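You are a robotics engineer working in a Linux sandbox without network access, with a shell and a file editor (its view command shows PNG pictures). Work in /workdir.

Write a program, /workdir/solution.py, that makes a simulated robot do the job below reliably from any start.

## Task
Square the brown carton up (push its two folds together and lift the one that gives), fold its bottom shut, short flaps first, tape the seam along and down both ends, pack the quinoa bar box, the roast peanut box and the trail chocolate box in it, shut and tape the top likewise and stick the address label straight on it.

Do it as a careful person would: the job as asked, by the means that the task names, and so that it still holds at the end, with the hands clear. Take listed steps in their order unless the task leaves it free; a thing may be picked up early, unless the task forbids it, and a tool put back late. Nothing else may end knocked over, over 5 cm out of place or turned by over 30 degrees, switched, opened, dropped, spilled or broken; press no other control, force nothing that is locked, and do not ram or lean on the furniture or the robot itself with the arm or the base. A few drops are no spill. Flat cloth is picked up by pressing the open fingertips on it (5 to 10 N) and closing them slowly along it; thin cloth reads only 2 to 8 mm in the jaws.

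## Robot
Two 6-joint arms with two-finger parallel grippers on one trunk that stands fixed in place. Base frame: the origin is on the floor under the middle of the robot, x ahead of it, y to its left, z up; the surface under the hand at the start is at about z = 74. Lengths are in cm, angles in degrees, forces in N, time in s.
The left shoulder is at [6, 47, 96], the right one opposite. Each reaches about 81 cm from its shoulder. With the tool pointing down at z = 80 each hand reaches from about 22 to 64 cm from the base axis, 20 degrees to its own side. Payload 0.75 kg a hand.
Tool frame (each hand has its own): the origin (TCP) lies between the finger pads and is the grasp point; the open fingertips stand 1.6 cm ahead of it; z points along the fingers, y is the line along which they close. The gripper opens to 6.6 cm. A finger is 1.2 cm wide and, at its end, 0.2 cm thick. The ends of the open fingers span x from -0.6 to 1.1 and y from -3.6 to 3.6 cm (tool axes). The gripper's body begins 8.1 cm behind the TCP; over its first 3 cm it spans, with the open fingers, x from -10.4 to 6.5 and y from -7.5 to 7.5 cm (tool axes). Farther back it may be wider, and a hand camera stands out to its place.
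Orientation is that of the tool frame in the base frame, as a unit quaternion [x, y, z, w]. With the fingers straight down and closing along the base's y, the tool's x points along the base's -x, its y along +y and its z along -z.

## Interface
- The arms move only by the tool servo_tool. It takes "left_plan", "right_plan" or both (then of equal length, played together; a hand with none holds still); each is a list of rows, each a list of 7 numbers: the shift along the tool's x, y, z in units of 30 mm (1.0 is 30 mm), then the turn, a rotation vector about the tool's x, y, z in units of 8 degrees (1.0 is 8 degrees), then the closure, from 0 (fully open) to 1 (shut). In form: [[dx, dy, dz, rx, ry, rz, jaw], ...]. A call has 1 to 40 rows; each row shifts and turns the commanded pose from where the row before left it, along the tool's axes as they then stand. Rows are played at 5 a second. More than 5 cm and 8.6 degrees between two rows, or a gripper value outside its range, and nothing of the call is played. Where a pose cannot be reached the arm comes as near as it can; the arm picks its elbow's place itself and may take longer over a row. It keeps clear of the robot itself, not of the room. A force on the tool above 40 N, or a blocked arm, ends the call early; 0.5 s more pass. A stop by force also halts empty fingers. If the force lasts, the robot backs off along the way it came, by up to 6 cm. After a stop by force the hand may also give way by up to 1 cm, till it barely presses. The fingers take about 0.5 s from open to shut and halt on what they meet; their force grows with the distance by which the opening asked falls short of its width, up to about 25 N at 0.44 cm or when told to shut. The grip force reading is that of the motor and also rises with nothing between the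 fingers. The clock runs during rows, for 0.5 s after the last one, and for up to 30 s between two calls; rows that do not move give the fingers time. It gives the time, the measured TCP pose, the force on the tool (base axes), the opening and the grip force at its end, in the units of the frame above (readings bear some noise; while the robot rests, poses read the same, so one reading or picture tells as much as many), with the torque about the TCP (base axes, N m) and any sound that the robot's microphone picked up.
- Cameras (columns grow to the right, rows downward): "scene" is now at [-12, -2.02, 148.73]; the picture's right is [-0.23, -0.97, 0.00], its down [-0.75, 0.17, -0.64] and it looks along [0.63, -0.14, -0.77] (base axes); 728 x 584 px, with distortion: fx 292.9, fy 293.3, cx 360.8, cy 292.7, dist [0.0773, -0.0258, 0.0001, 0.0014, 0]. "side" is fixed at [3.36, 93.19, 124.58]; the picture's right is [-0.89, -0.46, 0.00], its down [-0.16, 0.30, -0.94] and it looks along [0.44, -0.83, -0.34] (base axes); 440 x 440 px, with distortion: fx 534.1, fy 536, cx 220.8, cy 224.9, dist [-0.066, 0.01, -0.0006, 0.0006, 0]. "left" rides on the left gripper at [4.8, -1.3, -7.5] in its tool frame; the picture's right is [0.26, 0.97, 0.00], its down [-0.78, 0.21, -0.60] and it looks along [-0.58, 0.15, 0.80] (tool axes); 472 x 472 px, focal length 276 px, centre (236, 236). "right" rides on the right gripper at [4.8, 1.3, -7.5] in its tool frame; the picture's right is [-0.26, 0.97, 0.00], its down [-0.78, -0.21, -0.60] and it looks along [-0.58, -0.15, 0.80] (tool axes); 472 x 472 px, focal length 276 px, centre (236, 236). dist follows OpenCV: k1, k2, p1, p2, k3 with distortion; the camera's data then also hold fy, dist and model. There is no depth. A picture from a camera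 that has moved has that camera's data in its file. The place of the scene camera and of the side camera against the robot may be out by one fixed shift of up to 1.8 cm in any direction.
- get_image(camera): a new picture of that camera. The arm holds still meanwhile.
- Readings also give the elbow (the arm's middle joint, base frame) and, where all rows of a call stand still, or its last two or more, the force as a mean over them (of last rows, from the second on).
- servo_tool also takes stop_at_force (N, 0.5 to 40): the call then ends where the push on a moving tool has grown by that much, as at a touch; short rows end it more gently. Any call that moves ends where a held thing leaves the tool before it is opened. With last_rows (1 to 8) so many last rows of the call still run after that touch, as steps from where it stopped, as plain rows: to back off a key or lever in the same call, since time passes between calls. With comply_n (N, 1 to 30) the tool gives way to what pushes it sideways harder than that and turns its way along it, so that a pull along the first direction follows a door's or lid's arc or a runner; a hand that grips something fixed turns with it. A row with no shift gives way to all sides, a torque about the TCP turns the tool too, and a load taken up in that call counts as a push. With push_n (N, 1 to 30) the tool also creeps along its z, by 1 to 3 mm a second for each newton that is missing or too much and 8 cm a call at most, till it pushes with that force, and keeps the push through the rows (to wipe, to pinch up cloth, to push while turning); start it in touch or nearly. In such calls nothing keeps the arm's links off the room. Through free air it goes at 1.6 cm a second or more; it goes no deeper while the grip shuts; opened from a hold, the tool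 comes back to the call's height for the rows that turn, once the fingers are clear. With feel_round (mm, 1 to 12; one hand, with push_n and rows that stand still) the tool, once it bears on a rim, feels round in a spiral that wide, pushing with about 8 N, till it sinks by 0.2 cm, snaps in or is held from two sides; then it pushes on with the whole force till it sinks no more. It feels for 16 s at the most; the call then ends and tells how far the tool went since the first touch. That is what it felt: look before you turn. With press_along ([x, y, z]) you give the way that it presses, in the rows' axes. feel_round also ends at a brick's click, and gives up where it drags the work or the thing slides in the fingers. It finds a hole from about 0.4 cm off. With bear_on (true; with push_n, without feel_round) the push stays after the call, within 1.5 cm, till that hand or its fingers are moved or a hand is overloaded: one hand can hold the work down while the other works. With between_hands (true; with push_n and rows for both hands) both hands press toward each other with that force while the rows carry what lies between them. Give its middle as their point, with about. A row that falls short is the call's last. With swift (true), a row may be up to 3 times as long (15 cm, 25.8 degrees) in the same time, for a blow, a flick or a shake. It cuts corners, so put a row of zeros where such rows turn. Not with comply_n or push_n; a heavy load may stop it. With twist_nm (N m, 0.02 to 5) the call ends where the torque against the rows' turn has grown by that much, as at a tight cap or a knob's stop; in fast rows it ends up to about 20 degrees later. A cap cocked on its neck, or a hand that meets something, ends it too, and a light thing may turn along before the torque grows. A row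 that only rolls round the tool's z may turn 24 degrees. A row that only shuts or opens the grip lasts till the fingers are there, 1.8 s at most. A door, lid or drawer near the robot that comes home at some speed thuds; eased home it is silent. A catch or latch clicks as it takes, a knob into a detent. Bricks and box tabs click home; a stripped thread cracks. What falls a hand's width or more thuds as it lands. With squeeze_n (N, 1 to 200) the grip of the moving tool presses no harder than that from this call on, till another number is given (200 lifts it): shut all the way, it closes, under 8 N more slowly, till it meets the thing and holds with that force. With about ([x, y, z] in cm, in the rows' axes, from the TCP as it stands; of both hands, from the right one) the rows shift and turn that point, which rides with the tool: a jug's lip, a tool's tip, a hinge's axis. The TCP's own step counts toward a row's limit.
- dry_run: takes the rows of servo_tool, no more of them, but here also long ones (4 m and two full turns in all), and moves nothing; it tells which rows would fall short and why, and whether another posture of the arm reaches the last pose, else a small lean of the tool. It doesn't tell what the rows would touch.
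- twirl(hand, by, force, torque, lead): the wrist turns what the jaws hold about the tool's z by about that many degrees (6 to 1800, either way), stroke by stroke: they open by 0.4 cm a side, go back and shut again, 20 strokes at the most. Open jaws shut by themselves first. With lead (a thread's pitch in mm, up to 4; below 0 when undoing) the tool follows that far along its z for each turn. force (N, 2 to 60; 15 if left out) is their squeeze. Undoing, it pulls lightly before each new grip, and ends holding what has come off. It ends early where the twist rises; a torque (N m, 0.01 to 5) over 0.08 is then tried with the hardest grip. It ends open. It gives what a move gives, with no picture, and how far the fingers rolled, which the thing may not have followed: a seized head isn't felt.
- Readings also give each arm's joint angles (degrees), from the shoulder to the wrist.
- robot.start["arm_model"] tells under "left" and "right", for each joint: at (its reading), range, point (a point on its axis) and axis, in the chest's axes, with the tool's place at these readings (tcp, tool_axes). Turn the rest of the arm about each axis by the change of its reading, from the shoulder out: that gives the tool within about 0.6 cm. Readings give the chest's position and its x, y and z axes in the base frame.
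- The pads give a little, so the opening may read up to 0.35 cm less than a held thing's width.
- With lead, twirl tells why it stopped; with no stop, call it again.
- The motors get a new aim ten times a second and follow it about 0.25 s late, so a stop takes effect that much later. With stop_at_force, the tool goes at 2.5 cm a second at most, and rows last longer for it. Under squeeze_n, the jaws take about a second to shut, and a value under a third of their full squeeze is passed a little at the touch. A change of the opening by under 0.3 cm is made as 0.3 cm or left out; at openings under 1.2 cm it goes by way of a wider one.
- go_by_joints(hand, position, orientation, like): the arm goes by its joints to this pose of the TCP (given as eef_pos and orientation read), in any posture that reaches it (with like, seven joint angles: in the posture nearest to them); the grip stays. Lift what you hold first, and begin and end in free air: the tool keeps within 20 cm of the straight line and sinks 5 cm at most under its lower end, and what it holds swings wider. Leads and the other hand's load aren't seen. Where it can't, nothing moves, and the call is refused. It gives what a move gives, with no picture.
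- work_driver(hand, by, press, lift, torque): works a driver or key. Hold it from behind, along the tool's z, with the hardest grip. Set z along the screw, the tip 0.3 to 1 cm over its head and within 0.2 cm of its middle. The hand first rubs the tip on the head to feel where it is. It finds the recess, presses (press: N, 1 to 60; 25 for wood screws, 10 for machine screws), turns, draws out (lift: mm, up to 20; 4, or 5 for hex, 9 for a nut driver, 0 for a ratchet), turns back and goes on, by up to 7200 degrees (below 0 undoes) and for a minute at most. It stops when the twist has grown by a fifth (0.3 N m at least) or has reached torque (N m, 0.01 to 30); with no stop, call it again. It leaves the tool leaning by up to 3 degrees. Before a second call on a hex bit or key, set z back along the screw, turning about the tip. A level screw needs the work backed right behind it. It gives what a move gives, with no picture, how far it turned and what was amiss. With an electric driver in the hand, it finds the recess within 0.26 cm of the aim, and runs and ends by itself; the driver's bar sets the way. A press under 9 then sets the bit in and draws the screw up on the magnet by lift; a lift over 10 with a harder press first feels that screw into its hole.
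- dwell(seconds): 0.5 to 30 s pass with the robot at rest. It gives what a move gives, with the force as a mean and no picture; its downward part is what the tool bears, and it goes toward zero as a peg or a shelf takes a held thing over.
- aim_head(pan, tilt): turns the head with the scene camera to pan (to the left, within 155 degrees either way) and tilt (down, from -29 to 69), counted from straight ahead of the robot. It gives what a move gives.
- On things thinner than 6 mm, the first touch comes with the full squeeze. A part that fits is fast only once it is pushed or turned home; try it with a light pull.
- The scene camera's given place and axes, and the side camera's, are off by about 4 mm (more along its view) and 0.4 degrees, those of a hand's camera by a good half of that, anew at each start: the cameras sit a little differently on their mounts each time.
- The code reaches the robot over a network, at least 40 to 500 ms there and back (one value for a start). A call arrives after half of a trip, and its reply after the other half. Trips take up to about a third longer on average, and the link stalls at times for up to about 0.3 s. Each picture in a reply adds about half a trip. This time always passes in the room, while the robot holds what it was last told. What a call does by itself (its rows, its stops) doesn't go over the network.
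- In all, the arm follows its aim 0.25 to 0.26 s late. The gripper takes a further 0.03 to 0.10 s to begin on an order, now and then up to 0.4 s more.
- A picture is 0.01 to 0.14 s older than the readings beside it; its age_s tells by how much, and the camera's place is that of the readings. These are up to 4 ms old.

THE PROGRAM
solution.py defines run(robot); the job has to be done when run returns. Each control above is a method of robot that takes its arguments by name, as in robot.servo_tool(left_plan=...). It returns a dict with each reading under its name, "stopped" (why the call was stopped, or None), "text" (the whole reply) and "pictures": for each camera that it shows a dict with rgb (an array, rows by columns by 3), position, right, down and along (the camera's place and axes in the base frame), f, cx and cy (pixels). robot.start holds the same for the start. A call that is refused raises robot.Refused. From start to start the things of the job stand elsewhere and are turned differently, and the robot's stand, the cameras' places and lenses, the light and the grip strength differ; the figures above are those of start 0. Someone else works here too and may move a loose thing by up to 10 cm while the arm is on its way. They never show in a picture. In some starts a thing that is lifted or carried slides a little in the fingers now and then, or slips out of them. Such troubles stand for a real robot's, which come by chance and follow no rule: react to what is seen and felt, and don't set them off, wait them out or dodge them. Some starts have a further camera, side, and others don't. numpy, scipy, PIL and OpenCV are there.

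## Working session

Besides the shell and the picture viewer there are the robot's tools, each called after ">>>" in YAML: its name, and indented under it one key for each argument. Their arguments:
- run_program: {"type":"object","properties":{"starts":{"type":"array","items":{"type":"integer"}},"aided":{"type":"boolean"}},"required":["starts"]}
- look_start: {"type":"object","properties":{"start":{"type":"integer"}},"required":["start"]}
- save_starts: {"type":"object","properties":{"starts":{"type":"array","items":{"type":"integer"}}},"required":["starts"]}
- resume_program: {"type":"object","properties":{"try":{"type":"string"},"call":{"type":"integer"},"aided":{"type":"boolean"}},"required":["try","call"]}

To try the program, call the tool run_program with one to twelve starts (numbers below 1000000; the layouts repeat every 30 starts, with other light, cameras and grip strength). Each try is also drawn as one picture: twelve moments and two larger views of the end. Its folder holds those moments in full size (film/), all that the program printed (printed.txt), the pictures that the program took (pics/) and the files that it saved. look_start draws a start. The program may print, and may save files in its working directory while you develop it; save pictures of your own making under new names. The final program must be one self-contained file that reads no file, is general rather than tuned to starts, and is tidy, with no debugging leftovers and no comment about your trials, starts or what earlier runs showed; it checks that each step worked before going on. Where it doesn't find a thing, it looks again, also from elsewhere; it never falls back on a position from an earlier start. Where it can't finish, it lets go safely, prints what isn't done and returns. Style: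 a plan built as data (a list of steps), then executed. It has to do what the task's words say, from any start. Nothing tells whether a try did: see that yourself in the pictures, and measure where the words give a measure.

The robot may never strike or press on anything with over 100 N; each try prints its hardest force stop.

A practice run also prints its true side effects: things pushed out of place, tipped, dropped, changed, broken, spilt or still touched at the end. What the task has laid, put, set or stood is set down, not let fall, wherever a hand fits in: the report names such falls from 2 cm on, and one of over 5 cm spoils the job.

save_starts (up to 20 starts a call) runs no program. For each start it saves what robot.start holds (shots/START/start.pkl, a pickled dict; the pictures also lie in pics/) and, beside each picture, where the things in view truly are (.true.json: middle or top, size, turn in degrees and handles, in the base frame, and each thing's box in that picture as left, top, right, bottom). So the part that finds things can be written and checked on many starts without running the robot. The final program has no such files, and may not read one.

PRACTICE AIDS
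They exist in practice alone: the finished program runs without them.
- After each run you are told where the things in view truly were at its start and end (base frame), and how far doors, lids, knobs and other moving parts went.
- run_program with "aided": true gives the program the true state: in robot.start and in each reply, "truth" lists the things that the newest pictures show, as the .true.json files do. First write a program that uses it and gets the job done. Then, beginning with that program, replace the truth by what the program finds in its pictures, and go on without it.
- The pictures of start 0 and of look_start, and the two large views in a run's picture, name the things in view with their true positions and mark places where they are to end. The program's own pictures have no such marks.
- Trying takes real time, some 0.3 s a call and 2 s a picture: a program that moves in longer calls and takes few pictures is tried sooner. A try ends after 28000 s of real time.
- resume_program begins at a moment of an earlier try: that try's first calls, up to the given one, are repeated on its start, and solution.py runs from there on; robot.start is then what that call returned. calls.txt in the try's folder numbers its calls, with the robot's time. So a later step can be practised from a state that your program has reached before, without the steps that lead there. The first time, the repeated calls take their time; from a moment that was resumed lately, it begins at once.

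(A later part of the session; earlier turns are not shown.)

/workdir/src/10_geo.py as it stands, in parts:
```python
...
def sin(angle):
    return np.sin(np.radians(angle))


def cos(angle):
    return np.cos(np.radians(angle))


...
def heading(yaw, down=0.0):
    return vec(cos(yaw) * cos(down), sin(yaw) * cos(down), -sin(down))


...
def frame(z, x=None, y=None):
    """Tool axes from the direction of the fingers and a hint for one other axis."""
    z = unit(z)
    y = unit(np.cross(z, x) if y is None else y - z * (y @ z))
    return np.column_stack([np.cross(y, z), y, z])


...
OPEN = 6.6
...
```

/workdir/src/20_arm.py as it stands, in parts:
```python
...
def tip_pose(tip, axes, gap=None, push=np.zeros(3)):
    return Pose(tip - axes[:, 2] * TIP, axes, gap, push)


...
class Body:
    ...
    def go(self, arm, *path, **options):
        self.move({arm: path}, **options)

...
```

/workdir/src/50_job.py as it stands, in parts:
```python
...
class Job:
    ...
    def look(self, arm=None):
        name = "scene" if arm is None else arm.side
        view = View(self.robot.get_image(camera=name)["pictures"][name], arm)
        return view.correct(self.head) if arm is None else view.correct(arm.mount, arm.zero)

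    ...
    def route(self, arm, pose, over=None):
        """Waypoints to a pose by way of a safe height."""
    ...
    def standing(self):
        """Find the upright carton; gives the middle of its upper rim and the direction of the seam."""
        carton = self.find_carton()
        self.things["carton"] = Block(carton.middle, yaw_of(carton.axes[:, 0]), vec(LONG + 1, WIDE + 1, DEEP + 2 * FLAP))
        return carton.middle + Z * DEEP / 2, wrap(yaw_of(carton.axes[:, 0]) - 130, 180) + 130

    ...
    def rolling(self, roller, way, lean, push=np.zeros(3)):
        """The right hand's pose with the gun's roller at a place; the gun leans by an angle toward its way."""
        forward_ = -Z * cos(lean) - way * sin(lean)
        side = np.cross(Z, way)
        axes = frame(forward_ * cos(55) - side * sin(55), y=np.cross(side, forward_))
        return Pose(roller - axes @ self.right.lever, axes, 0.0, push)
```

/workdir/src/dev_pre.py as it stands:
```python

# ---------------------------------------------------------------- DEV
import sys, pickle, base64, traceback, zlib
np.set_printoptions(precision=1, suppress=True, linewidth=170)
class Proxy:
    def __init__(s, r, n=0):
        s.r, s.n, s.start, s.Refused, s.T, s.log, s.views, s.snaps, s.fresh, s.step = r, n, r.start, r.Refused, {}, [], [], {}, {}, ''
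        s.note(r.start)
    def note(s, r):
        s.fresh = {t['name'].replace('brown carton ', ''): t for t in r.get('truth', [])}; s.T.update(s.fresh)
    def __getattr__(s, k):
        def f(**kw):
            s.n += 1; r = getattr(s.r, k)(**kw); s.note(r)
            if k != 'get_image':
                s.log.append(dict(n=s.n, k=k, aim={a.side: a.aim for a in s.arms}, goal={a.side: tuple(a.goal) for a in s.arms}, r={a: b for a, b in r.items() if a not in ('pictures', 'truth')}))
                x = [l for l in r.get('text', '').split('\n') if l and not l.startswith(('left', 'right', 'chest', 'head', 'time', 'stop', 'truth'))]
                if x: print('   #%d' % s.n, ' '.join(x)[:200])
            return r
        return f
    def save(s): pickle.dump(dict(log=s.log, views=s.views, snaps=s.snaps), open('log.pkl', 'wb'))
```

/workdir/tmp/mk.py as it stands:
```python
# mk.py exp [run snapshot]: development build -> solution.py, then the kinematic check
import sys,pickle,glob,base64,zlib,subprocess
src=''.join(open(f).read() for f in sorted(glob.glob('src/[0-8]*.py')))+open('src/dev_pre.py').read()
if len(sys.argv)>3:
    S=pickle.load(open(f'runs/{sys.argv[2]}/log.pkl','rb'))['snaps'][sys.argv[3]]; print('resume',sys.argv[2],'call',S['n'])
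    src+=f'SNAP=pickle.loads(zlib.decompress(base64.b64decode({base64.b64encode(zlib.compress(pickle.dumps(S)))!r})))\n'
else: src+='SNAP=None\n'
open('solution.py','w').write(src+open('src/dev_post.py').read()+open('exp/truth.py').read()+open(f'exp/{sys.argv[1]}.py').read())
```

View /workdir/tmp/a.png

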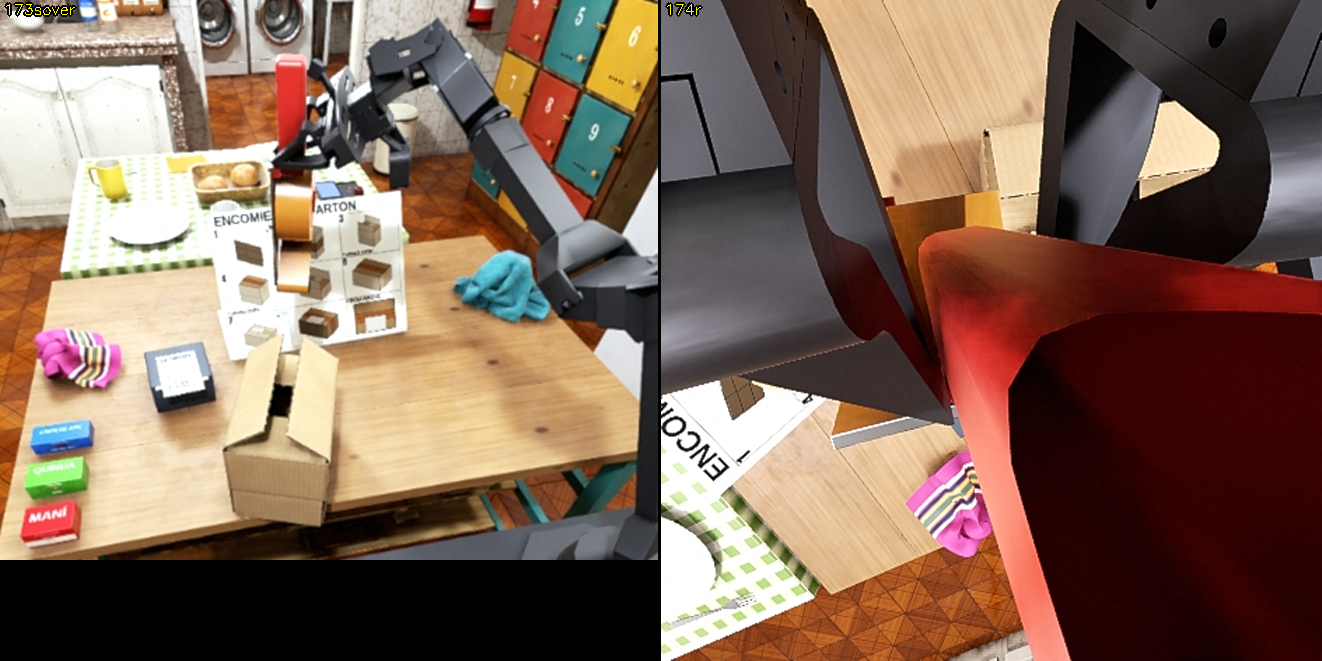

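```bash
cd /workdir && cat > exp/f3.py <<'E'
def gs(job, tag):
    job.look(None, tag); T = job.robot.T; c = T['brown carton']; g = T['red tape gun']; r = job.right; P = r.pose
    A = frame(heading(0, 55), y=Y); G = P.axes @ A.T
    print('#%d' % job.robot.n, tag, c['centre'], c['yaw'], c['tilt'], [T[k + ' bottom flap']['now'] for k in ('front', 'back')], 'gun', G.T @ (g['centre'] - P.p), G.T @ (g['handles'][0] - P.p), 'o', r.opening, 'lag', r.goal.p + r.goal.axes @ r.lever - P.p - P.axes @ r.lever, r.force.round(), 'L', job.left.lag, job.left.force.round())
def dev(job):
    body, left, right = job.body, job.left, job.right
    rim, yaw = job.standing(); t = heading(yaw); top = rim + Z * 0.4; lf = heading(yaw - 90); R = 1.2; H = 11.35
    ax = frame(-lf * cos(22) - Z * sin(22), x=-Z)
    def hold(y, up=0.0, f=0): return tip_pose(top + t * 2 + lf * y + Z * (0.6 + up), ax, OPEN, -Z * f)
    body.go(left, *job.route(left, hold(-2.5, 6), 99))
    body.go(left, hold(-2.5, 3, 4), hold(-2.5, 0, 8), hold(-2.5, 0, 13), step=0.7); gs(job, 'held')
    G = lambda s, z, lean, n=Z, f=0: job.rolling(top + t * s + Z * z, t, lean, -n * f)
    body.go(right, G(-H - R - 2.5, 3, 0), G(-H - R - 2, -5.5, 0), step=1.5)
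    body.go(right, G(-H - R, -5.5, 0), G(-H - R, -5.5, 0, -t, 4), step=0.5); gs(job, 'wall')
    def bend(s, a, lean, f): n = Z * cos(a) + t * sin(a); return G(s + R * sin(a), R * cos(a), lean, n, f)
    body.go(right, bend(-H, -90, 0, 4), bend(-H, -60, 0, 4), bend(-H, -30, 3, 5), bend(-H, 0, 6, 7), G(-7, R, 10, Z, 8), step=0.7, free=False); gs(job, 'top0'); job.look(left)
    body.go(left, hold(-2.5, 0, 0), hold(-2.5, 1), hold(4.3, 1), hold(4.3, 0), hold(4.3, 0, 13), step=1.0, free=False); gs(job, 'aside')
    body.go(right, G(4, R, 15, Z, 8), step=0.8, free=False); gs(job, 'top1'); job.look(left)
    body.go(right, bend(H, 0, 30, 8), bend(H, 30, 50, 6), bend(H, 60, 70, 5), bend(H, 90, 85, 5), G(H + R, -5.5, 85, t, 5), step=0.7, swing=4, free=False); gs(job, 'down')
    body.go(right, G(H + R, -5.5, 45, t, 5), G(H + R + 0.8, -5.5, 30, t, 5), step=0.7, swing=4, free=False); gs(job, 'cut')
    body.go(right, G(H + R + 4, -5.5, 30), G(H + R + 4, 8, 20), step=1, free=False); gs(job, 'off')
    body.go(left, hold(4.3, 4), hold(12, 10), free=False); gs(job, 'end'); job.look(left)
E
python3 tmp/mk.py f3 034_start3 end && python3 tmp/fake.py | tail -3
```

```text
resume 034_start3 call 174
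>> #189 Trouble('the right arm cannot reach that far') [('move', 220)]  L tip[40.6 -7.2 89.6] lag[ 0.4 -0.5  3. ] F[4. 0. 1.] R tip[ 37.1  -8.7 109.3] lag[0.  0.  1.6] F[-7. -3. -9.]
end at call 189
```

```bash
cd /workdir && ls && wc -l src/*.py exp/*.py tmp/*.py && cat src/10_geo.py src/20_arm.py
```

```text
exp
pics
runs
shots
solution.py
src
start0
tmp
  125 src/10_geo.py
  118 src/20_arm.py
   96 src/30_cal.py
   65 src/35_room.py
  347 src/50_job.py
   38 src/dev_post.py
   20 src/dev_pre.py
   22 exp/c1.py
   34 exp/e1.py
   16 exp/e10.py
   15 exp/e11.py
   24 exp/e2.py
   26 exp/e3.py
   24 exp/e4.py
   33 exp/e5.py
   34 exp/e6.py
   13 exp/e7.py
    9 exp/e8.py
   24 exp/e9.py
    3 exp/f1.py
    6 exp/f2.py
   22 exp/f3.py
  143 exp/lib0.py
   27 exp/truth.py
   64 tmp/ba.py
   14 tmp/bafit.py
   58 tmp/cal.py
   24 tmp/calt.py
    9 tmp/comp.py
   40 tmp/design.py
   30 tmp/fake.py
   18 tmp/gunm.py
   15 tmp/k1.py
   21 tmp/k2.py
   14 tmp/k3.py
   10 tmp/lay.py
    7 tmp/lg.py
   16 tmp/m.py
    8 tmp/mk.py
   16 tmp/plat.py
    8 tmp/sag.py
   18 tmp/tile.py
   20 tmp/top.py
   27 tmp/trk.py
 1721 total
"""Make up, pack, tape and label a carton with two arms.

Lengths are in cm and angles in degrees, in the base frame.  The job is the list of steps in plan().
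"""
from collections import namedtuple

import cv2
import numpy as np
from scipy.optimize import least_squares, minimize
from scipy.spatial.transform import Rotation

X, Y, Z = np.eye(3)
TABLE = 74.0


class Trouble(Exception):
    """A step did not work."""


# ---------------------------------------------------------------- geometry

def vec(*values):
    return np.array(values, float)


def unit(v):
    return v / np.linalg.norm(v, axis=-1, keepdims=True)


def sin(angle):
    return np.sin(np.radians(angle))


def cos(angle):
    return np.cos(np.radians(angle))


def wrap(angle, period=360):
    return (angle + period / 2) % period - period / 2


def turn(axis, angle=1.0):
    """Rotation about a unit axis by an angle, or by a rotation vector."""
    return cv2.Rodrigues(np.radians(np.asarray(axis, float) * angle))[0]


def turn_of(matrix):
    return np.degrees(Rotation.from_matrix(matrix).as_rotvec())


def heading(yaw, down=0.0):
    return vec(cos(yaw) * cos(down), sin(yaw) * cos(down), -sin(down))


def yaw_of(v):
    return float(np.degrees(np.arctan2(v[1], v[0])))


def frame(z, x=None, y=None):
    """Tool axes from the direction of the fingers and a hint for one other axis."""
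    z = unit(z)
    y = unit(np.cross(z, x) if y is None else y - z * (y @ z))
    return np.column_stack([np.cross(y, z), y, z])


def at_height(p, z):
    return vec(p[0], p[1], z)


# ---------------------------------------------------------------- arm model

SHOULDER = vec(6, -47, 96)
UPPER, UPPER_BEND, FORE, HAND = np.hypot(5.955, 30), np.degrees(np.arctan2(5.955, 30)), 30.0, 19.97
LOWEST, HIGHEST = vec(-170, -100, 24, -165, 8, -168), vec(170, 67, 172, 165, 121, 168)
FLANGE = np.array([[0, 0, 1.0], [0, 1, 0], [-1, 0, 0]])
MIRROR = {"left": np.diag([1.0, -1, 1]), "right": np.eye(3)}
FRICTION = vec(0.09, 0.73, 0.49, 0.22, 0.23, 0.2)      # degrees by which each joint trails its aim
SAG = vec(0, 0.023, 0.0143, 0.059, 0.03, 0)            # degrees per cm of the hand's lever
GIVE = vec(7.2, 2.2, 2.6, 5, 2, 30) / 1000             # degrees per N cm
OPEN = 6.6
TIP = 1.6                                              # fingertips ahead of the tool centre


def linkage(q):
    """Tool pose, joint axes and joint places of the right arm."""
    waist = turn(Z, q[0])
    elbow = SHOULDER + waist @ turn(Y, q[1] + UPPER_BEND) @ Z * UPPER
    fore = waist @ turn(Y, q[1] + q[2] - 90)
    wrist = elbow + fore @ X * FORE
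    rolled = fore @ turn(X, q[3])
    bent = rolled @ turn(Y, q[4])
    axes = bent @ turn(X, q[5]) @ FLANGE
    return (wrist + axes[:, 2] * HAND, axes, np.array([Z, waist @ Y, waist @ Y, fore @ X, rolled @ Y, bent @ X]),
            np.array([SHOULDER, SHOULDER, elbow, wrist, wrist, wrist]))


def forward(side, q):
    p, axes = linkage(q)[:2]
    return MIRROR[side] @ p, MIRROR[side] @ axes @ MIRROR[side]


def inverse(side, p, axes):
    """Joint angles for a tool pose, with the elbow up and the wrist bent down."""
    p, axes = MIRROR[side] @ p, MIRROR[side] @ axes @ MIRROR[side]
    wrist = p - axes[:, 2] * HAND - SHOULDER
    span = min(np.linalg.norm(wrist), UPPER + FORE - 1e-6)
    lean = np.arctan2(np.hypot(wrist[0], wrist[1]), wrist[2])
    lean -= np.arccos((UPPER ** 2 + span ** 2 - FORE ** 2) / (2 * UPPER * span))
    bend = np.pi - np.arccos((UPPER ** 2 + FORE ** 2 - span ** 2) / (2 * UPPER * FORE))
    q = vec(yaw_of(wrist), np.degrees(lean) - UPPER_BEND, np.degrees(bend) + UPPER_BEND)
    w = (turn(Z, q[0]) @ turn(Y, q[1] + q[2] - 90)).T @ axes @ FLANGE.T
    return np.r_[q, np.degrees([np.arctan2(w[1, 0], -w[2, 0]), np.arccos(np.clip(w[0, 0], -1, 1)),
                                np.arctan2(w[0, 1], w[0, 2])])]


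def margin(side, p, axes):
    """Degrees left to the nearest joint limit; negative where the pose is out of reach."""
    q = inverse(side, p, axes)
    return float(min((q - LOWEST).min(), (HIGHEST - q).min()))


def sag(q):
    p, axes, spindles, places = linkage(q)
    return SAG * (np.cross(p - 12 * axes[:, 2] - places, -Z) * spindles).sum(1)


# A waypoint: tool centre, tool axes, opening (None keeps each as it is) and the force to bear with.
Pose = namedtuple("Pose", "p axes gap push", defaults=(None, None, None, np.zeros(3)))


def tip_pose(tip, axes, gap=None, push=np.zeros(3)):
    return Pose(tip - axes[:, 2] * TIP, axes, gap, push)


class Arm:
    """One arm in true coordinates; zero errors, friction and sag are allowed for in what it is told."""

    def __init__(self, side, reading):
        self.side = side
        self.zero = np.zeros(6)         # true minus read joint angles
        self.mount = np.zeros(6)        # shift and turn of the hand camera on its mount
        self.drift = np.zeros(6)        # direction in which each joint last moved
        self.lever = Z * TIP            # where a push acts, in the tool's axes
        self.read(reading)
        self.gap = OPEN if self.opening > OPEN - 0.4 else 0.0
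        self.settle()

    def read(self, reading):
        self.q = np.delete(reading[self.side + "_joint angles"], 2)
        self.opening = reading[self.side + "_opening"]
        self.force = np.array(reading[self.side + "_force"])

    @property
    def pose(self):
        return Pose(*forward(self.side, self.q + self.zero), self.gap)

    @property
    def tip(self):
        return self.pose.p + self.pose.axes[:, 2] * TIP

    @property
    def lag(self):
        """How far the tool is held back from its goal."""
        return self.goal.p - self.pose.p

    def aim_for(self, q):
        return forward(self.side, q + FRICTION * self.drift - sag(q))

    def settle(self):
        """Take the present pose as the goal; true while nothing but a carried load acts on the tool."""
        self.goal, self.aim = self.pose, self.aim_for(self.q)

    def joints_for(self, pose):
        """Joint angles of a pose, wound up so far that the soft joints bear its push."""
        q = inverse(self.side, pose.p, pose.axes)
        spindles, places = linkage(q)[2:]
        point, push = MIRROR[self.side] @ (pose.p + pose.axes @ self.lever), MIRROR[self.side] @ pose.push
        return q + GIVE * (np.cross(point - places, push) * spindles).sum(1)

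    def row(self, pose):
        q = self.joints_for(pose)
        self.drift = np.clip(self.drift + (q - self.joints_for(self.goal)) / 0.15, -1, 1)
        (p0, axes0), (p1, axes1) = self.aim, self.aim_for(q - self.zero)
        self.goal, self.aim, self.gap = pose, (p1, axes1), pose.gap
        return [*map(float, axes0.T @ (p1 - p0) / 3), *map(float, turn_of(axes0.T @ axes1) / 8), 1 - pose.gap / OPEN]

    def glide(self, pose):
        """Waypoints to a pose: straight for the tool centre, joint by joint for its turn."""
        q0, q1 = inverse(self.side, *self.goal[:2]), inverse(self.side, *pose[:2])
        return [Pose(self.goal.p + (pose.p - self.goal.p) * t, forward(self.side, q0 + (q1 - q0) * t)[1], pose.gap)
                for t in np.linspace(0, 1, 7)[1:-1]] + [pose]


class Body:
    """Moves one or both arms through waypoints."""

    def __init__(self, robot):
        self.robot = robot
        self.left, self.right = self.arms = Arm("left", robot.start), Arm("right", robot.start)

    def move(self, paths, step=3.0, swing=6.0, free=True, **options):
        """Play {arm: waypoints} in step with each other.  Give free=False for a move that begins in contact."""
        for arm in paths:
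            if free:
                arm.settle()
        tracks = {arm: [arm.goal] for arm in paths}
        for k in range(max(map(len, paths.values()))):
            legs = {}
            for arm, path in paths.items():
                a, b = tracks[arm][-1], path[min(k, len(path) - 1)]
                b = Pose(*(old if new is None else new for old, new in zip(a, b)))
                legs[arm] = a, b, turn_of(a.axes.T @ b.axes)
            count = int(max(max(np.linalg.norm(b.p - a.p) / step, np.linalg.norm(w) / swing,
                                np.linalg.norm(b.push - a.push) / 3) for a, b, w in legs.values()) + 0.95) or 1
            for arm, (a, b, w) in legs.items():
                tracks[arm] += [Pose(a.p + (b.p - a.p) * t, a.axes @ turn(w, t), b.gap, a.push + (b.push - a.push) * t)
                                for t in np.arange(1, count + 1) / count]
        for arm, track in tracks.items():
            if min(margin(arm.side, *pose[:2]) for pose in track) < -2.5:
                raise Trouble(f"the {arm.side} arm cannot reach that far")
        for k in range(1, len(next(iter(tracks.values()))), 40):
            plans = {arm.side + "_plan": [arm.row(pose) for pose in track[k:k + 40]] for arm, track in tracks.items()}
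            reply = self.note(self.robot.servo_tool(**plans, **options))
            if reply["stopped"]:
                for arm in paths:
                    arm.settle()
                raise Trouble("the move was stopped: " + reply["stopped"])

    def go(self, arm, *path, **options):
        self.move({arm: path}, **options)

    def fly(self, goals):
        """Take {arm: pose} through free air."""
        self.move({arm: arm.glide(pose) for arm, pose in goals.items()})

    def wait(self, seconds):
        self.note(self.robot.dwell(seconds=seconds))

    def note(self, reply):
        for arm in self.arms:
            arm.read(reply)
        return reply
```

```bash
cd /workdir && cat src/35_room.py src/50_job.py
```

```text
# ---------------------------------------------------------------- things and clearance

class Block(namedtuple("Block", "middle yaw size")):
    """An upright cuboid."""

    @property
    def axes(self):
        return turn(Z, self.yaw)

    def corners(self):
        signs = np.array([[x, y, z] for z in (-1, 1) for x, y in ((-1, -1), (1, -1), (1, 1), (-1, 1))])
        return self.middle + signs * self.size / 2 @ self.axes.T

    def distance(self, points):
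        out = abs((points - self.middle) @ self.axes) - self.size / 2
        return np.linalg.norm(out.clip(0), axis=-1) + out.max(-1).clip(None, 0)


def hand_points(pose):
    """Points on the skin of a hand: fingers, rail, both cameras and the wrist."""
    points = [(0.2 + x * (0.6 + 0.2 * d), y * (pose.gap / 2 + 0.3 + 0.2 * d), TIP - d)
              for d in np.arange(0, 9.8, 0.8) for x in (-1, 0, 1) for y in (-1, 1)]
    for xs, ys, zs in (((-2, 2), np.linspace(-7.5, 7.5, 9), (-8.1, -11.1)), ((3.5, 6.5), (-3, 0, 3), (-7.2, -10)),
                       ((-6.5, -8.5, -10.4), (-2.2, 0, 2.2), (-8.1, -13)), ((-3, 3), (-3, 3), (-14, -17, -20, -23))):
        points += [(x, y, z) for x in xs for y in ys for z in zs]
    return pose.p + np.array(points) @ pose.axes.T


def clearance(poses, blocks):
    points = np.vstack([hand_points(pose) for pose in poses])
    return min(block.distance(points).min() for block in blocks)


def reach(side, poses):
    return min(margin(side, *pose[:2]) for pose in poses)


def shifted(pose, by, gap=None):
    return Pose(pose.p + by, pose.axes, pose.gap if gap is None else gap)


def backed(pose, by, gap=None):
    return shifted(pose, -by * pose.axes[:, 2], gap)



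LONG, WIDE, DEEP, FLAP, CARD = 22.0, 15.0, 10.0, 7.5, 0.35


class Carton(namedtuple("Carton", "middle axes")):
    """The carton's pose: its axes run along the seam, across the seam and toward the bottom."""

    def holds(self, pose):
        return Pose(self.middle + self.axes @ pose.p, self.axes @ pose.axes, pose.gap, self.axes @ pose.push)

    def way_to(self, last, count=9):
        """Stations from here to another pose, with the carton and its open flaps clear of the table."""
        spin, stations = turn_of(last.axes @ self.axes.T), []
        for t in np.linspace(0, 1, count):
            axes = turn(spin, t) @ self.axes
            middle = self.middle + (last.middle - self.middle) * t
            lowest = TABLE + abs(axes[2]) @ vec(LONG, WIDE + 2 * CARD, DEEP + 2 * FLAP) / 2
            stations.append(Carton(at_height(middle, lowest + 1.5), axes))
        return [self] + stations + [last]

# ---------------------------------------------------------------- the job

BOXES = {"roast peanut box": vec(7.5, 5.2, 4.0), "quinoa bar box": vec(9.0, 4.8, 3.8),
         "trail chocolate box": vec(10.0, 4.5, 3.0)}
SURVEY = np.array([[0, -20, 152, 80, 38, -42], [18, -42, 152, -4, 26, 60], [58, -36, 162, -90, 30, 38],
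                   [78, -4, 134, -62, 64, 96], [64, 0, 98, -20, 72, 70], [54, -16, 104, 4, 60, 72],
                   [50, -2, 106, 12, 56, 34], [50, 22, 60, -40, 74, -18]], float)
DOWN = frame(-Z, y=Y)
TABLETOP = Block(vec(60, 0, TABLE - 5), 0, vec(200, 300, 10))


class Job:
    def __init__(self, robot):
        self.robot, self.body = robot, Body(robot)
        self.left, self.right = self.body.arms
        self.head = np.zeros(6)     # error of the scene camera
        self.things = {}            # Blocks of what stands on the table, by name

    # ------------------------------------------------------------ looking

    def look(self, arm=None):
        name = "scene" if arm is None else arm.side
        view = View(self.robot.get_image(camera=name)["pictures"][name], arm)
        return view.correct(self.head) if arm is None else view.correct(arm.mount, arm.zero)

    def withdraw(self, *arms):
        """Lift the hands and take them out of the scene camera's way."""
        arms = arms or self.body.arms
        rests = {arm: Pose(MIRROR[arm.side] @ vec(30, -44 if arm is self.left else -62, 104), DOWN, OPEN) for arm in arms}
        arms = [arm for arm in arms if np.linalg.norm(arm.pose.p - rests[arm].p) > 3]
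        if arms:
            self.body.move({arm: self.route(arm, rests[arm]) for arm in arms})

    def route(self, arm, pose, over=None):
        """Waypoints to a pose by way of a safe height."""
        over = self.ceiling() if over is None else over
        start = arm.pose
        up = self.raised(arm, start, over)
        arm.goal = up
        path = arm.glide(self.raised(arm, pose, over))
        arm.goal = start
        return [up] + path + [pose]

    def ceiling(self):
        return max([TABLE + 8] + [block.corners()[:, 2].max() for block in self.things.values()]) + 3

    @staticmethod
    def raised(arm, pose, over):
        """The pose lifted till the hand is above a height, and drawn in if that is out of reach."""
        pose = shifted(pose, Z * max(0.0, over - hand_points(pose)[:, 2].min()))
        inward = unit(at_height(MIRROR[arm.side] @ SHOULDER - pose.p, 0))
        for pull in range(12):
            if reach(arm.side, [shifted(pose, inward * pull)]) > 0:
                return shifted(pose, inward * pull)
        return pose

    def others(self, *names):
        return [block for name, block in self.things.items() if name not in names]

    def calibrate(self):
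        self.robot.aim_head(pan=-12, tilt=47)
        self.withdraw()
        views = [self.look()]
        for k in range(len(SURVEY)):
            self.body.fly({arm: Pose(*forward(arm.side, SURVEY[(k + lead) % len(SURVEY)]), OPEN)
                           for arm, lead in ((self.left, 4), (self.right, 0))})
            views += [self.look(arm) for arm in self.body.arms]
        errors, agreeing, _ = solve_errors(views)
        if agreeing < 300:
            raise Trouble("the cameras do not agree")
        for arm, row in zip(self.body.arms, errors):
            arm.mount, arm.zero = row[:6], row[6:]
        self.head, self.survey = errors[2, :6], views
        self.withdraw()

    # ------------------------------------------------------------ the small boxes

    def grip_for(self, name):
        """The most upright pose in which the left hand can take a box across its width, or None."""
        box = self.things[name]
        for pitch in (0, 12, -12, 24, -24):
            for yaw in (wrap(box.yaw + 45, 180) - 45, wrap(box.yaw + 45, 180) + 135):
                grip = Pose(at_height(box.middle, box.middle[2] + box.size[2] / 2 - 0.7),
                            frame(heading(yaw, 90 - pitch), y=heading(yaw + 90)), OPEN)
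                poses = [grip, backed(grip, 3), backed(grip, 6)]
                if reach("left", poses) > 3 and clearance(poses, self.others(name)) > 0.7:
                    return grip
        return None

    def slide_box(self, name, goal):
        """Draw a box over the table with two fingertips on its top."""
        box, options = self.things[name], []
        way = at_height(goal - box.middle, 0)
        top = at_height(box.middle, TABLE + box.size[2]) - unit(way) * 0.5
        for arm in self.body.arms:
            for yaw in (box.yaw + 90, box.yaw - 90):
                for lean in (0, 15, -15, 30, -30, 42, -42):
                    pose = tip_pose(top, frame(heading(yaw, 90 - lean), y=heading(yaw + 90)), 4.0)
                    poses = [pose, backed(pose, 4), backed(pose, 8), shifted(pose, way), shifted(pose, way + 4 * Z)]
                    room = clearance(poses, self.others(name) + [TABLETOP])
                    options.append((min(room, 2) * 8 + min(reach(arm.side, poses) - 3, 0) * 20 - abs(lean) / 10, arm, pose))
        _, arm, pose = max(options, key=lambda option: option[0])
        self.body.go(arm, *self.route(arm, backed(pose, 8)), backed(pose, 2))
        self.body.go(arm, shifted(pose, -0.45 * Z), step=0.6)
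        self.body.go(arm, shifted(pose, way * (1 + 0.6 / np.linalg.norm(way)) - 0.45 * Z), step=1.0, free=False)
        self.body.go(arm, shifted(arm.pose, Z), backed(arm.pose, 5), step=1.5, free=False)
        self.withdraw(arm)

    def take_box(self, name):
        """Grip a box with the left hand and lift it a little."""
        arm = self.left
        for _ in range(6):
            self.find_boxes()
            grip = self.grip_for(name)
            if grip is None:
                self.slide_box(name, self.open_spot(name))
                continue
            self.body.go(arm, *self.route(arm, backed(grip, 6)))
            if not self.refine_box(name, arm) or (grip := self.grip_for(name)) is None:
                self.withdraw(arm)
                continue
            self.body.go(arm, backed(grip, 3.5), grip, step=1.0)
            self.body.go(arm, Pose(gap=0.0), squeeze_n=12)
            if abs(arm.opening - BOXES[name][1]) < 0.6:
                self.body.go(arm, backed(grip, 4, 0.0), step=1.2, free=False)
                return grip
            self.body.go(arm, Pose(gap=OPEN), Pose(), backed(grip, 6), free=False)
            self.withdraw(arm)
        raise Trouble(f"the {name} could not be picked up")

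    def open_spot(self, name):
        """The nearest free place to which a box can be slid so that the left hand can take it."""
        box = self.things[name]
        spots = [box.middle + far * heading(yaw) for far in (4, 6, 8, 11, 14, 18) for yaw in (135, 160, 110, 180, 90, 60, 0, -135)]
        try:
            for spot in spots:
                way = np.linspace(box.corners(), box.corners() + spot - box.middle, 6)[1:].reshape(-1, 3)
                self.things[name] = box._replace(middle=spot - 1.5 * unit(spot - box.middle))
                if spot[0] > self.corner[0] + 5 and min(b.distance(way).min() for b in self.others(name)) > 0.3 and self.grip_for(name):
                    return spot
        finally:
            self.things[name] = box
        raise Trouble(f"the {name} is out of reach")

    def set_aside(self, name, place):
        """Clear the work area: put a box by the table's left edge."""
        grip, arm, box = self.take_box(name), self.left, self.things[name]
        spin = turn(Z, wrap(-90 - yaw_of(np.cross(grip.axes[:, 1], Z))))
        middle = at_height(self.corner + vec(5 + 9.5 * place, -8.5, 0), box.middle[2])
        down = Pose(middle + spin @ (grip.p - box.middle), spin @ grip.axes, 0.0)
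        self.body.go(arm, *self.route(arm, shifted(down, 2 * Z), self.ceiling() + 2))
        self.body.go(arm, down, step=0.6)
        self.body.go(arm, Pose(gap=OPEN), free=False)
        self.body.go(arm, backed(down, 5, OPEN))
        self.things[name] = Block(middle, -90, box.size)
        self.withdraw(arm)

    # ------------------------------------------------------------ squaring the carton

    def draw_flat(self):
        """Slide the flat carton to where both hands reach its folds."""
        arm, goal = self.right, self.corner + vec(8.5, -36, 0)
        for _ in range(5):
            fold, yaw = self.find_flat()
            if np.linalg.norm(fold - goal) < 2.5 and abs(yaw + 90) < 12:
                return
            top = Z * 1.1
            first = tip_pose(fold + heading(yaw) * 19 + top, frame(-Z, y=-heading(yaw)), OPEN)
            last = tip_pose(goal - Y * 19 + top, DOWN, OPEN)
            self.body.go(arm, *self.route(arm, shifted(first, 2 * Z)))
            self.body.go(arm, shifted(first, -0.7 * Z), step=0.6)
            self.body.go(arm, shifted(first, (last.p - first.p) / 3 - 0.7 * Z), shifted(last, -0.7 * Z), step=1.5, swing=3, free=False)
            self.body.go(arm, shifted(last, at_height(arm.lag, -0.7)), step=0.6, free=False)
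            self.body.go(arm, shifted(arm.pose, Z), shifted(arm.pose, 5 * Z), step=1.5, free=False)
            self.withdraw(arm)
        raise Trouble("the flat carton could not be moved into place")

    def square_up(self):
        body, left, right = self.body, self.left, self.right
        fold, yaw = self.find_flat()
        along = heading(yaw)
        left_axes, right_axes = frame(heading(yaw, 45), x=-Z), frame(heading(yaw + 180, 45), x=-Z)

        def rim(angle, far):
            """A point of the upper wall while the short walls stand at an angle."""
            return fold + along * (far + WIDE * cos(angle)) + Z * (CARD + WIDE * sin(angle))

        def stop(force):
            return tip_pose(fold - 0.3 * along + 0.55 * Z, left_axes, OPEN, along * force)

        def lift(angle, force, down=0.0):
            return tip_pose(rim(angle, LONG + 0.3), right_axes, OPEN, -along * force - Z * down)

        def drag(angle, down):
            return tip_pose(rim(angle, 6) + Z * 0.95, left_axes, OPEN, -Z * down)

        beside = {left: shifted(stop(0), -2.5 * along), right: shifted(lift(2, 0), 2.5 * along - 0.2 * Z)}
        body.move({arm: self.route(arm, shifted(pose, 2 * Z)) for arm, pose in beside.items()})
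        body.move({arm: [pose] for arm, pose in beside.items()}, step=0.6)
        body.move({left: [stop(0), stop(12)], right: [lift(1.5, 0), lift(1.5, 12)]}, step=0.5, free=False); stat(self, 'pinch')
        span = np.linalg.norm(left.tip - right.tip)
        for angle, force in ((28, 14), (35, 18), (42, 22)):
            body.move({left: [stop(force)], right: [lift(angle - 7, force), lift(angle, force)]}, step=0.7, free=False)
            stat(self, f'a{angle}'); print(span - np.linalg.norm(left.tip - right.tip))
            if span - np.linalg.norm(left.tip - right.tip) > (angle / 28) ** 2 * 0.6:
                break
        else:
            raise Trouble("the carton does not open")
        rise = ((angle + 4, 8, 0), (55, 6, 1), (70, 5, 4), (84, 3, 8))
        body.move({left: [stop(force) for _, force, _ in rise], right: [lift(*stage) for stage in rise]}, step=1.0, free=False); stat(self, 'a85')
        body.go(left, shifted(stop(0), Z - 4 * along), shifted(drag(84, 0), 3 * Z - 12 * along), shifted(drag(84, 0), 2 * Z), free=False)
        body.go(left, drag(84, 0), drag(84, 9), step=0.7); stat(self, 'top')
        body.go(right, backed(right.pose, 5), free=False); stat(self, 'handed')
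        body.go(left, *[drag(angle, 9) for angle in range(90, 136, 5)], step=1.0, free=False); stat(self, 'a135')
        body.wait(10)
        body.go(left, *[drag(angle, 6) for angle in range(130, 89, -5)], drag(90, 0), shifted(drag(88, 0), 2 * Z), step=1.0, free=False)
        stat(self, 'back')
        self.things["carton"] = Block(fold + along * 11 + Z * 7.7, yaw, vec(22.7, 25, 15.4))
        self.withdraw(); stat(self, 'rest')

    # ------------------------------------------------------------ carrying the carton

    def bearing(self, arm, stations, face, spot):
        """The best way for a hand to bear on a wall at every station, as a pose in the carton's axes."""
        blocks, options = self.others("carton") + [TABLETOP], []
        half = abs(face) @ vec(LONG, WIDE, DEEP) / 2 + CARD
        for phase in range(0, 360, 30):
            across = turn(face, phase) @ Z
            for tilt in (12, 24, 36):
                for flip in (1, -1):
                    axes = frame(across * sin(tilt) - face * cos(tilt), x=flip * across)
                    grip = tip_pose(spot + face * (half + 0.6 * sin(tilt)), axes, 0.0)
                    poses = [place.holds(backed(grip, 3)) for place in (stations[0], stations[-1])]
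                    poses[1:1] = [place.holds(grip) for place in stations]
                    joints = np.array([inverse(arm.side, *pose[:2]) for pose in poses])
                    room = min((joints - LOWEST).min(), (HIGHEST - joints).min(), 12)
                    if room > 0 and abs(np.diff(joints, axis=0)).max() < 45:
                        travel = abs(np.diff(joints, axis=0)).max()
                        options.append((room + 6 * min(clearance(poses, blocks), 2.5) - travel / 4 - tilt / 6, grip))
        if not options:
            raise Trouble(f"the {arm.side} hand cannot follow the carton")
        return max(options, key=lambda option: option[0])[1]

    def carry(self, stations, axis, spot, squeeze=6):
        """Hold the carton between the hands by two opposite walls and take it through stations."""
        side = axis * np.sign(stations[0].axes[1] @ axis)
        faces = {self.left: side, self.right: -side}
        grips = {arm: self.bearing(arm, stations, face, spot) for arm, face in faces.items()}
        print('grips', [(g.axes[:, 2].round(2), g.axes[:, 0].round(2)) for g in grips.values()])

        def at(place, force=0.0, off=0.0):
            return {arm: place.holds(shifted(grip, faces[arm] * off)._replace(push=-faces[arm] * force))
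                    for arm, grip in grips.items()}

        def play(*stages, **options):
            self.body.move({arm: [stage[arm] for stage in stages] for arm in grips}, **options)

        self.body.move({arm: self.route(arm, pose) for arm, pose in at(stations[0], off=3).items()})
        play(at(stations[0]), at(stations[0], squeeze), step=0.7); stat(self, 'held')
        play(*[at(place, squeeze) for place in stations[1:len(stations) // 2]], step=1.2, swing=4, free=False); stat(self, 'mid')
        play(*[at(place, squeeze) for place in stations[len(stations) // 2:]], step=1.2, swing=4, free=False); stat(self, 'down')
        play(at(stations[-1]), at(stations[-1], off=3), step=0.8, free=False)
        self.carton = stations[-1]
        self.withdraw()

    def stand_up(self):
        """Turn the lying tube so that its bottom is up."""
        first = self.find_carton()
        last = Carton(at_height(self.corner + vec(12, -45, 0), TABLE + DEEP / 2 + FLAP), turn(Z, -90))
        self.carry(first.way_to(last), X, 3.3 * Z)

    # ------------------------------------------------------------ flaps

    def standing(self):
        """Find the upright carton; gives the middle of its upper rim and the direction of the seam."""
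        carton = self.find_carton()
        self.things["carton"] = Block(carton.middle, yaw_of(carton.axes[:, 0]), vec(LONG + 1, WIDE + 1, DEEP + 2 * FLAP))
        return carton.middle + Z * DEEP / 2, wrap(yaw_of(carton.axes[:, 0]) - 130, 180) + 130

    def swing(self, spot, seam):
        """Take the carton by a long flap and set it on a spot with its seam in a given direction."""
        arm = self.right
        rim, yaw = self.standing()

        def pinch(middle, yaw, flip):
            return Pose(at_height(middle + heading(yaw + 90) * (WIDE + CARD) / 2, rim[2] + FLAP - 2.2),
                        frame(-Z, x=flip * heading(yaw)), OPEN)

        flip = max((1, -1), key=lambda f: reach("right", [pinch(rim, yaw, f), pinch(spot, seam, f)]))
        first, last = pinch(rim, yaw, flip), pinch(spot, seam, flip)
        self.body.go(arm, *self.route(arm, backed(first, 5)))
        self.body.go(arm, first, step=1.2)
        self.body.go(arm, Pose(gap=0.0), squeeze_n=14); stat(self, 'pinched'); print(arm.opening)
        way = [shifted(pinch(rim + (spot - rim) * t, yaw + (seam - yaw) * t, flip), 0.8 * Z, 0.0) for t in np.linspace(0, 1, 7)]
        self.body.go(arm, *way, last._replace(gap=0.0), step=1.2, swing=4, free=False)
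        self.body.go(arm, Pose(gap=OPEN), free=False)
        self.body.go(arm, backed(last, 5))
        self.carton = Carton(at_height(spot, self.carton.middle[2]), turn(Z, seam - yaw) @ self.carton.axes)
        self.withdraw(arm); stat(self, 'swung', 0)

    def fold(self, short):
        """Fold two opposite flaps in at once, so that the carton stays where it is."""
        rim, yaw = self.standing()
        out = heading(yaw if short else yaw - 90)
        outs, half, moment = {self.left: out, self.right: -out}, (LONG if short else WIDE) / 2, 22 if short else 30

        def press(arm, angle, share=1.0, off=0.0):
            up, normal = Z * cos(angle) - outs[arm] * sin(angle), outs[arm] * cos(angle) + Z * sin(angle)
            pitch = np.interp(angle, [0, 90, 145], [15, 45 if short else 35, 68])
            radius = np.interp(angle, [30, 100, 135], [6, 4.2, 3.6]) if short else 5.5
            axes = frame(-outs[arm] * cos(pitch) - Z * sin(pitch), x=-Z)
            tip = rim + outs[arm] * half + up * radius + normal * (CARD + off + 0.6 * abs(axes[:, 0] @ normal))
            return tip_pose(tip, axes, OPEN, -normal * share * moment / radius)

        def play(stages, **options):
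            self.body.move({arm: [press(arm, *stage) for stage in stages] for arm in outs}, **options)

        last = 145 if short else 90
        self.body.move({arm: self.route(arm, press(arm, 0, 0, 3)) for arm in outs})
        play([(0, 0)] + [(angle,) for angle in np.linspace(10, last, last // 10)], step=0.8); stat(self, 'folded')
        self.body.wait(12)
        play([(angle, 0) for angle in range(last - 10, last - 61, -10)] + [(last - 60, 0, 2)], step=1.0, free=False)
        stat(self, 'let', 0); self.withdraw()

    # ------------------------------------------------------------ taping

    def gun_grip(self):
        gun = self.things["gun"]
        return Pose(at_height(gun.middle + gun.axes @ vec(-4.3, -1.8, 0), 75.9),
                    frame(heading(gun.yaw, 55), y=gun.axes[:, 1]), OPEN)

    def take_gun(self):
        arm, grip = self.right, self.gun_grip()
        self.body.go(arm, *self.route(arm, backed(grip, 7)))
        self.body.go(arm, grip, step=1.0)
        self.body.go(arm, Pose(gap=0.0), squeeze_n=200)
        gun = self.things["gun"]
        arm.lever = grip.axes.T @ (gun.middle + gun.axes @ vec(14.15, -5.05, 0) - grip.p)
        self.body.go(arm, shifted(grip, 6 * Z, 0.0), step=1.0, free=False); stat(self, 'gun'); print(arm.opening, self.robot.T['red tape gun'])

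    def rolling(self, roller, way, lean, push=np.zeros(3)):
        """The right hand's pose with the gun's roller at a place; the gun leans by an angle toward its way."""
        forward_ = -Z * cos(lean) - way * sin(lean)
        side = np.cross(Z, way)
        axes = frame(forward_ * cos(55) - side * sin(55), y=np.cross(side, forward_))
        return Pose(roller - axes @ self.right.lever, axes, 0.0, push)
```

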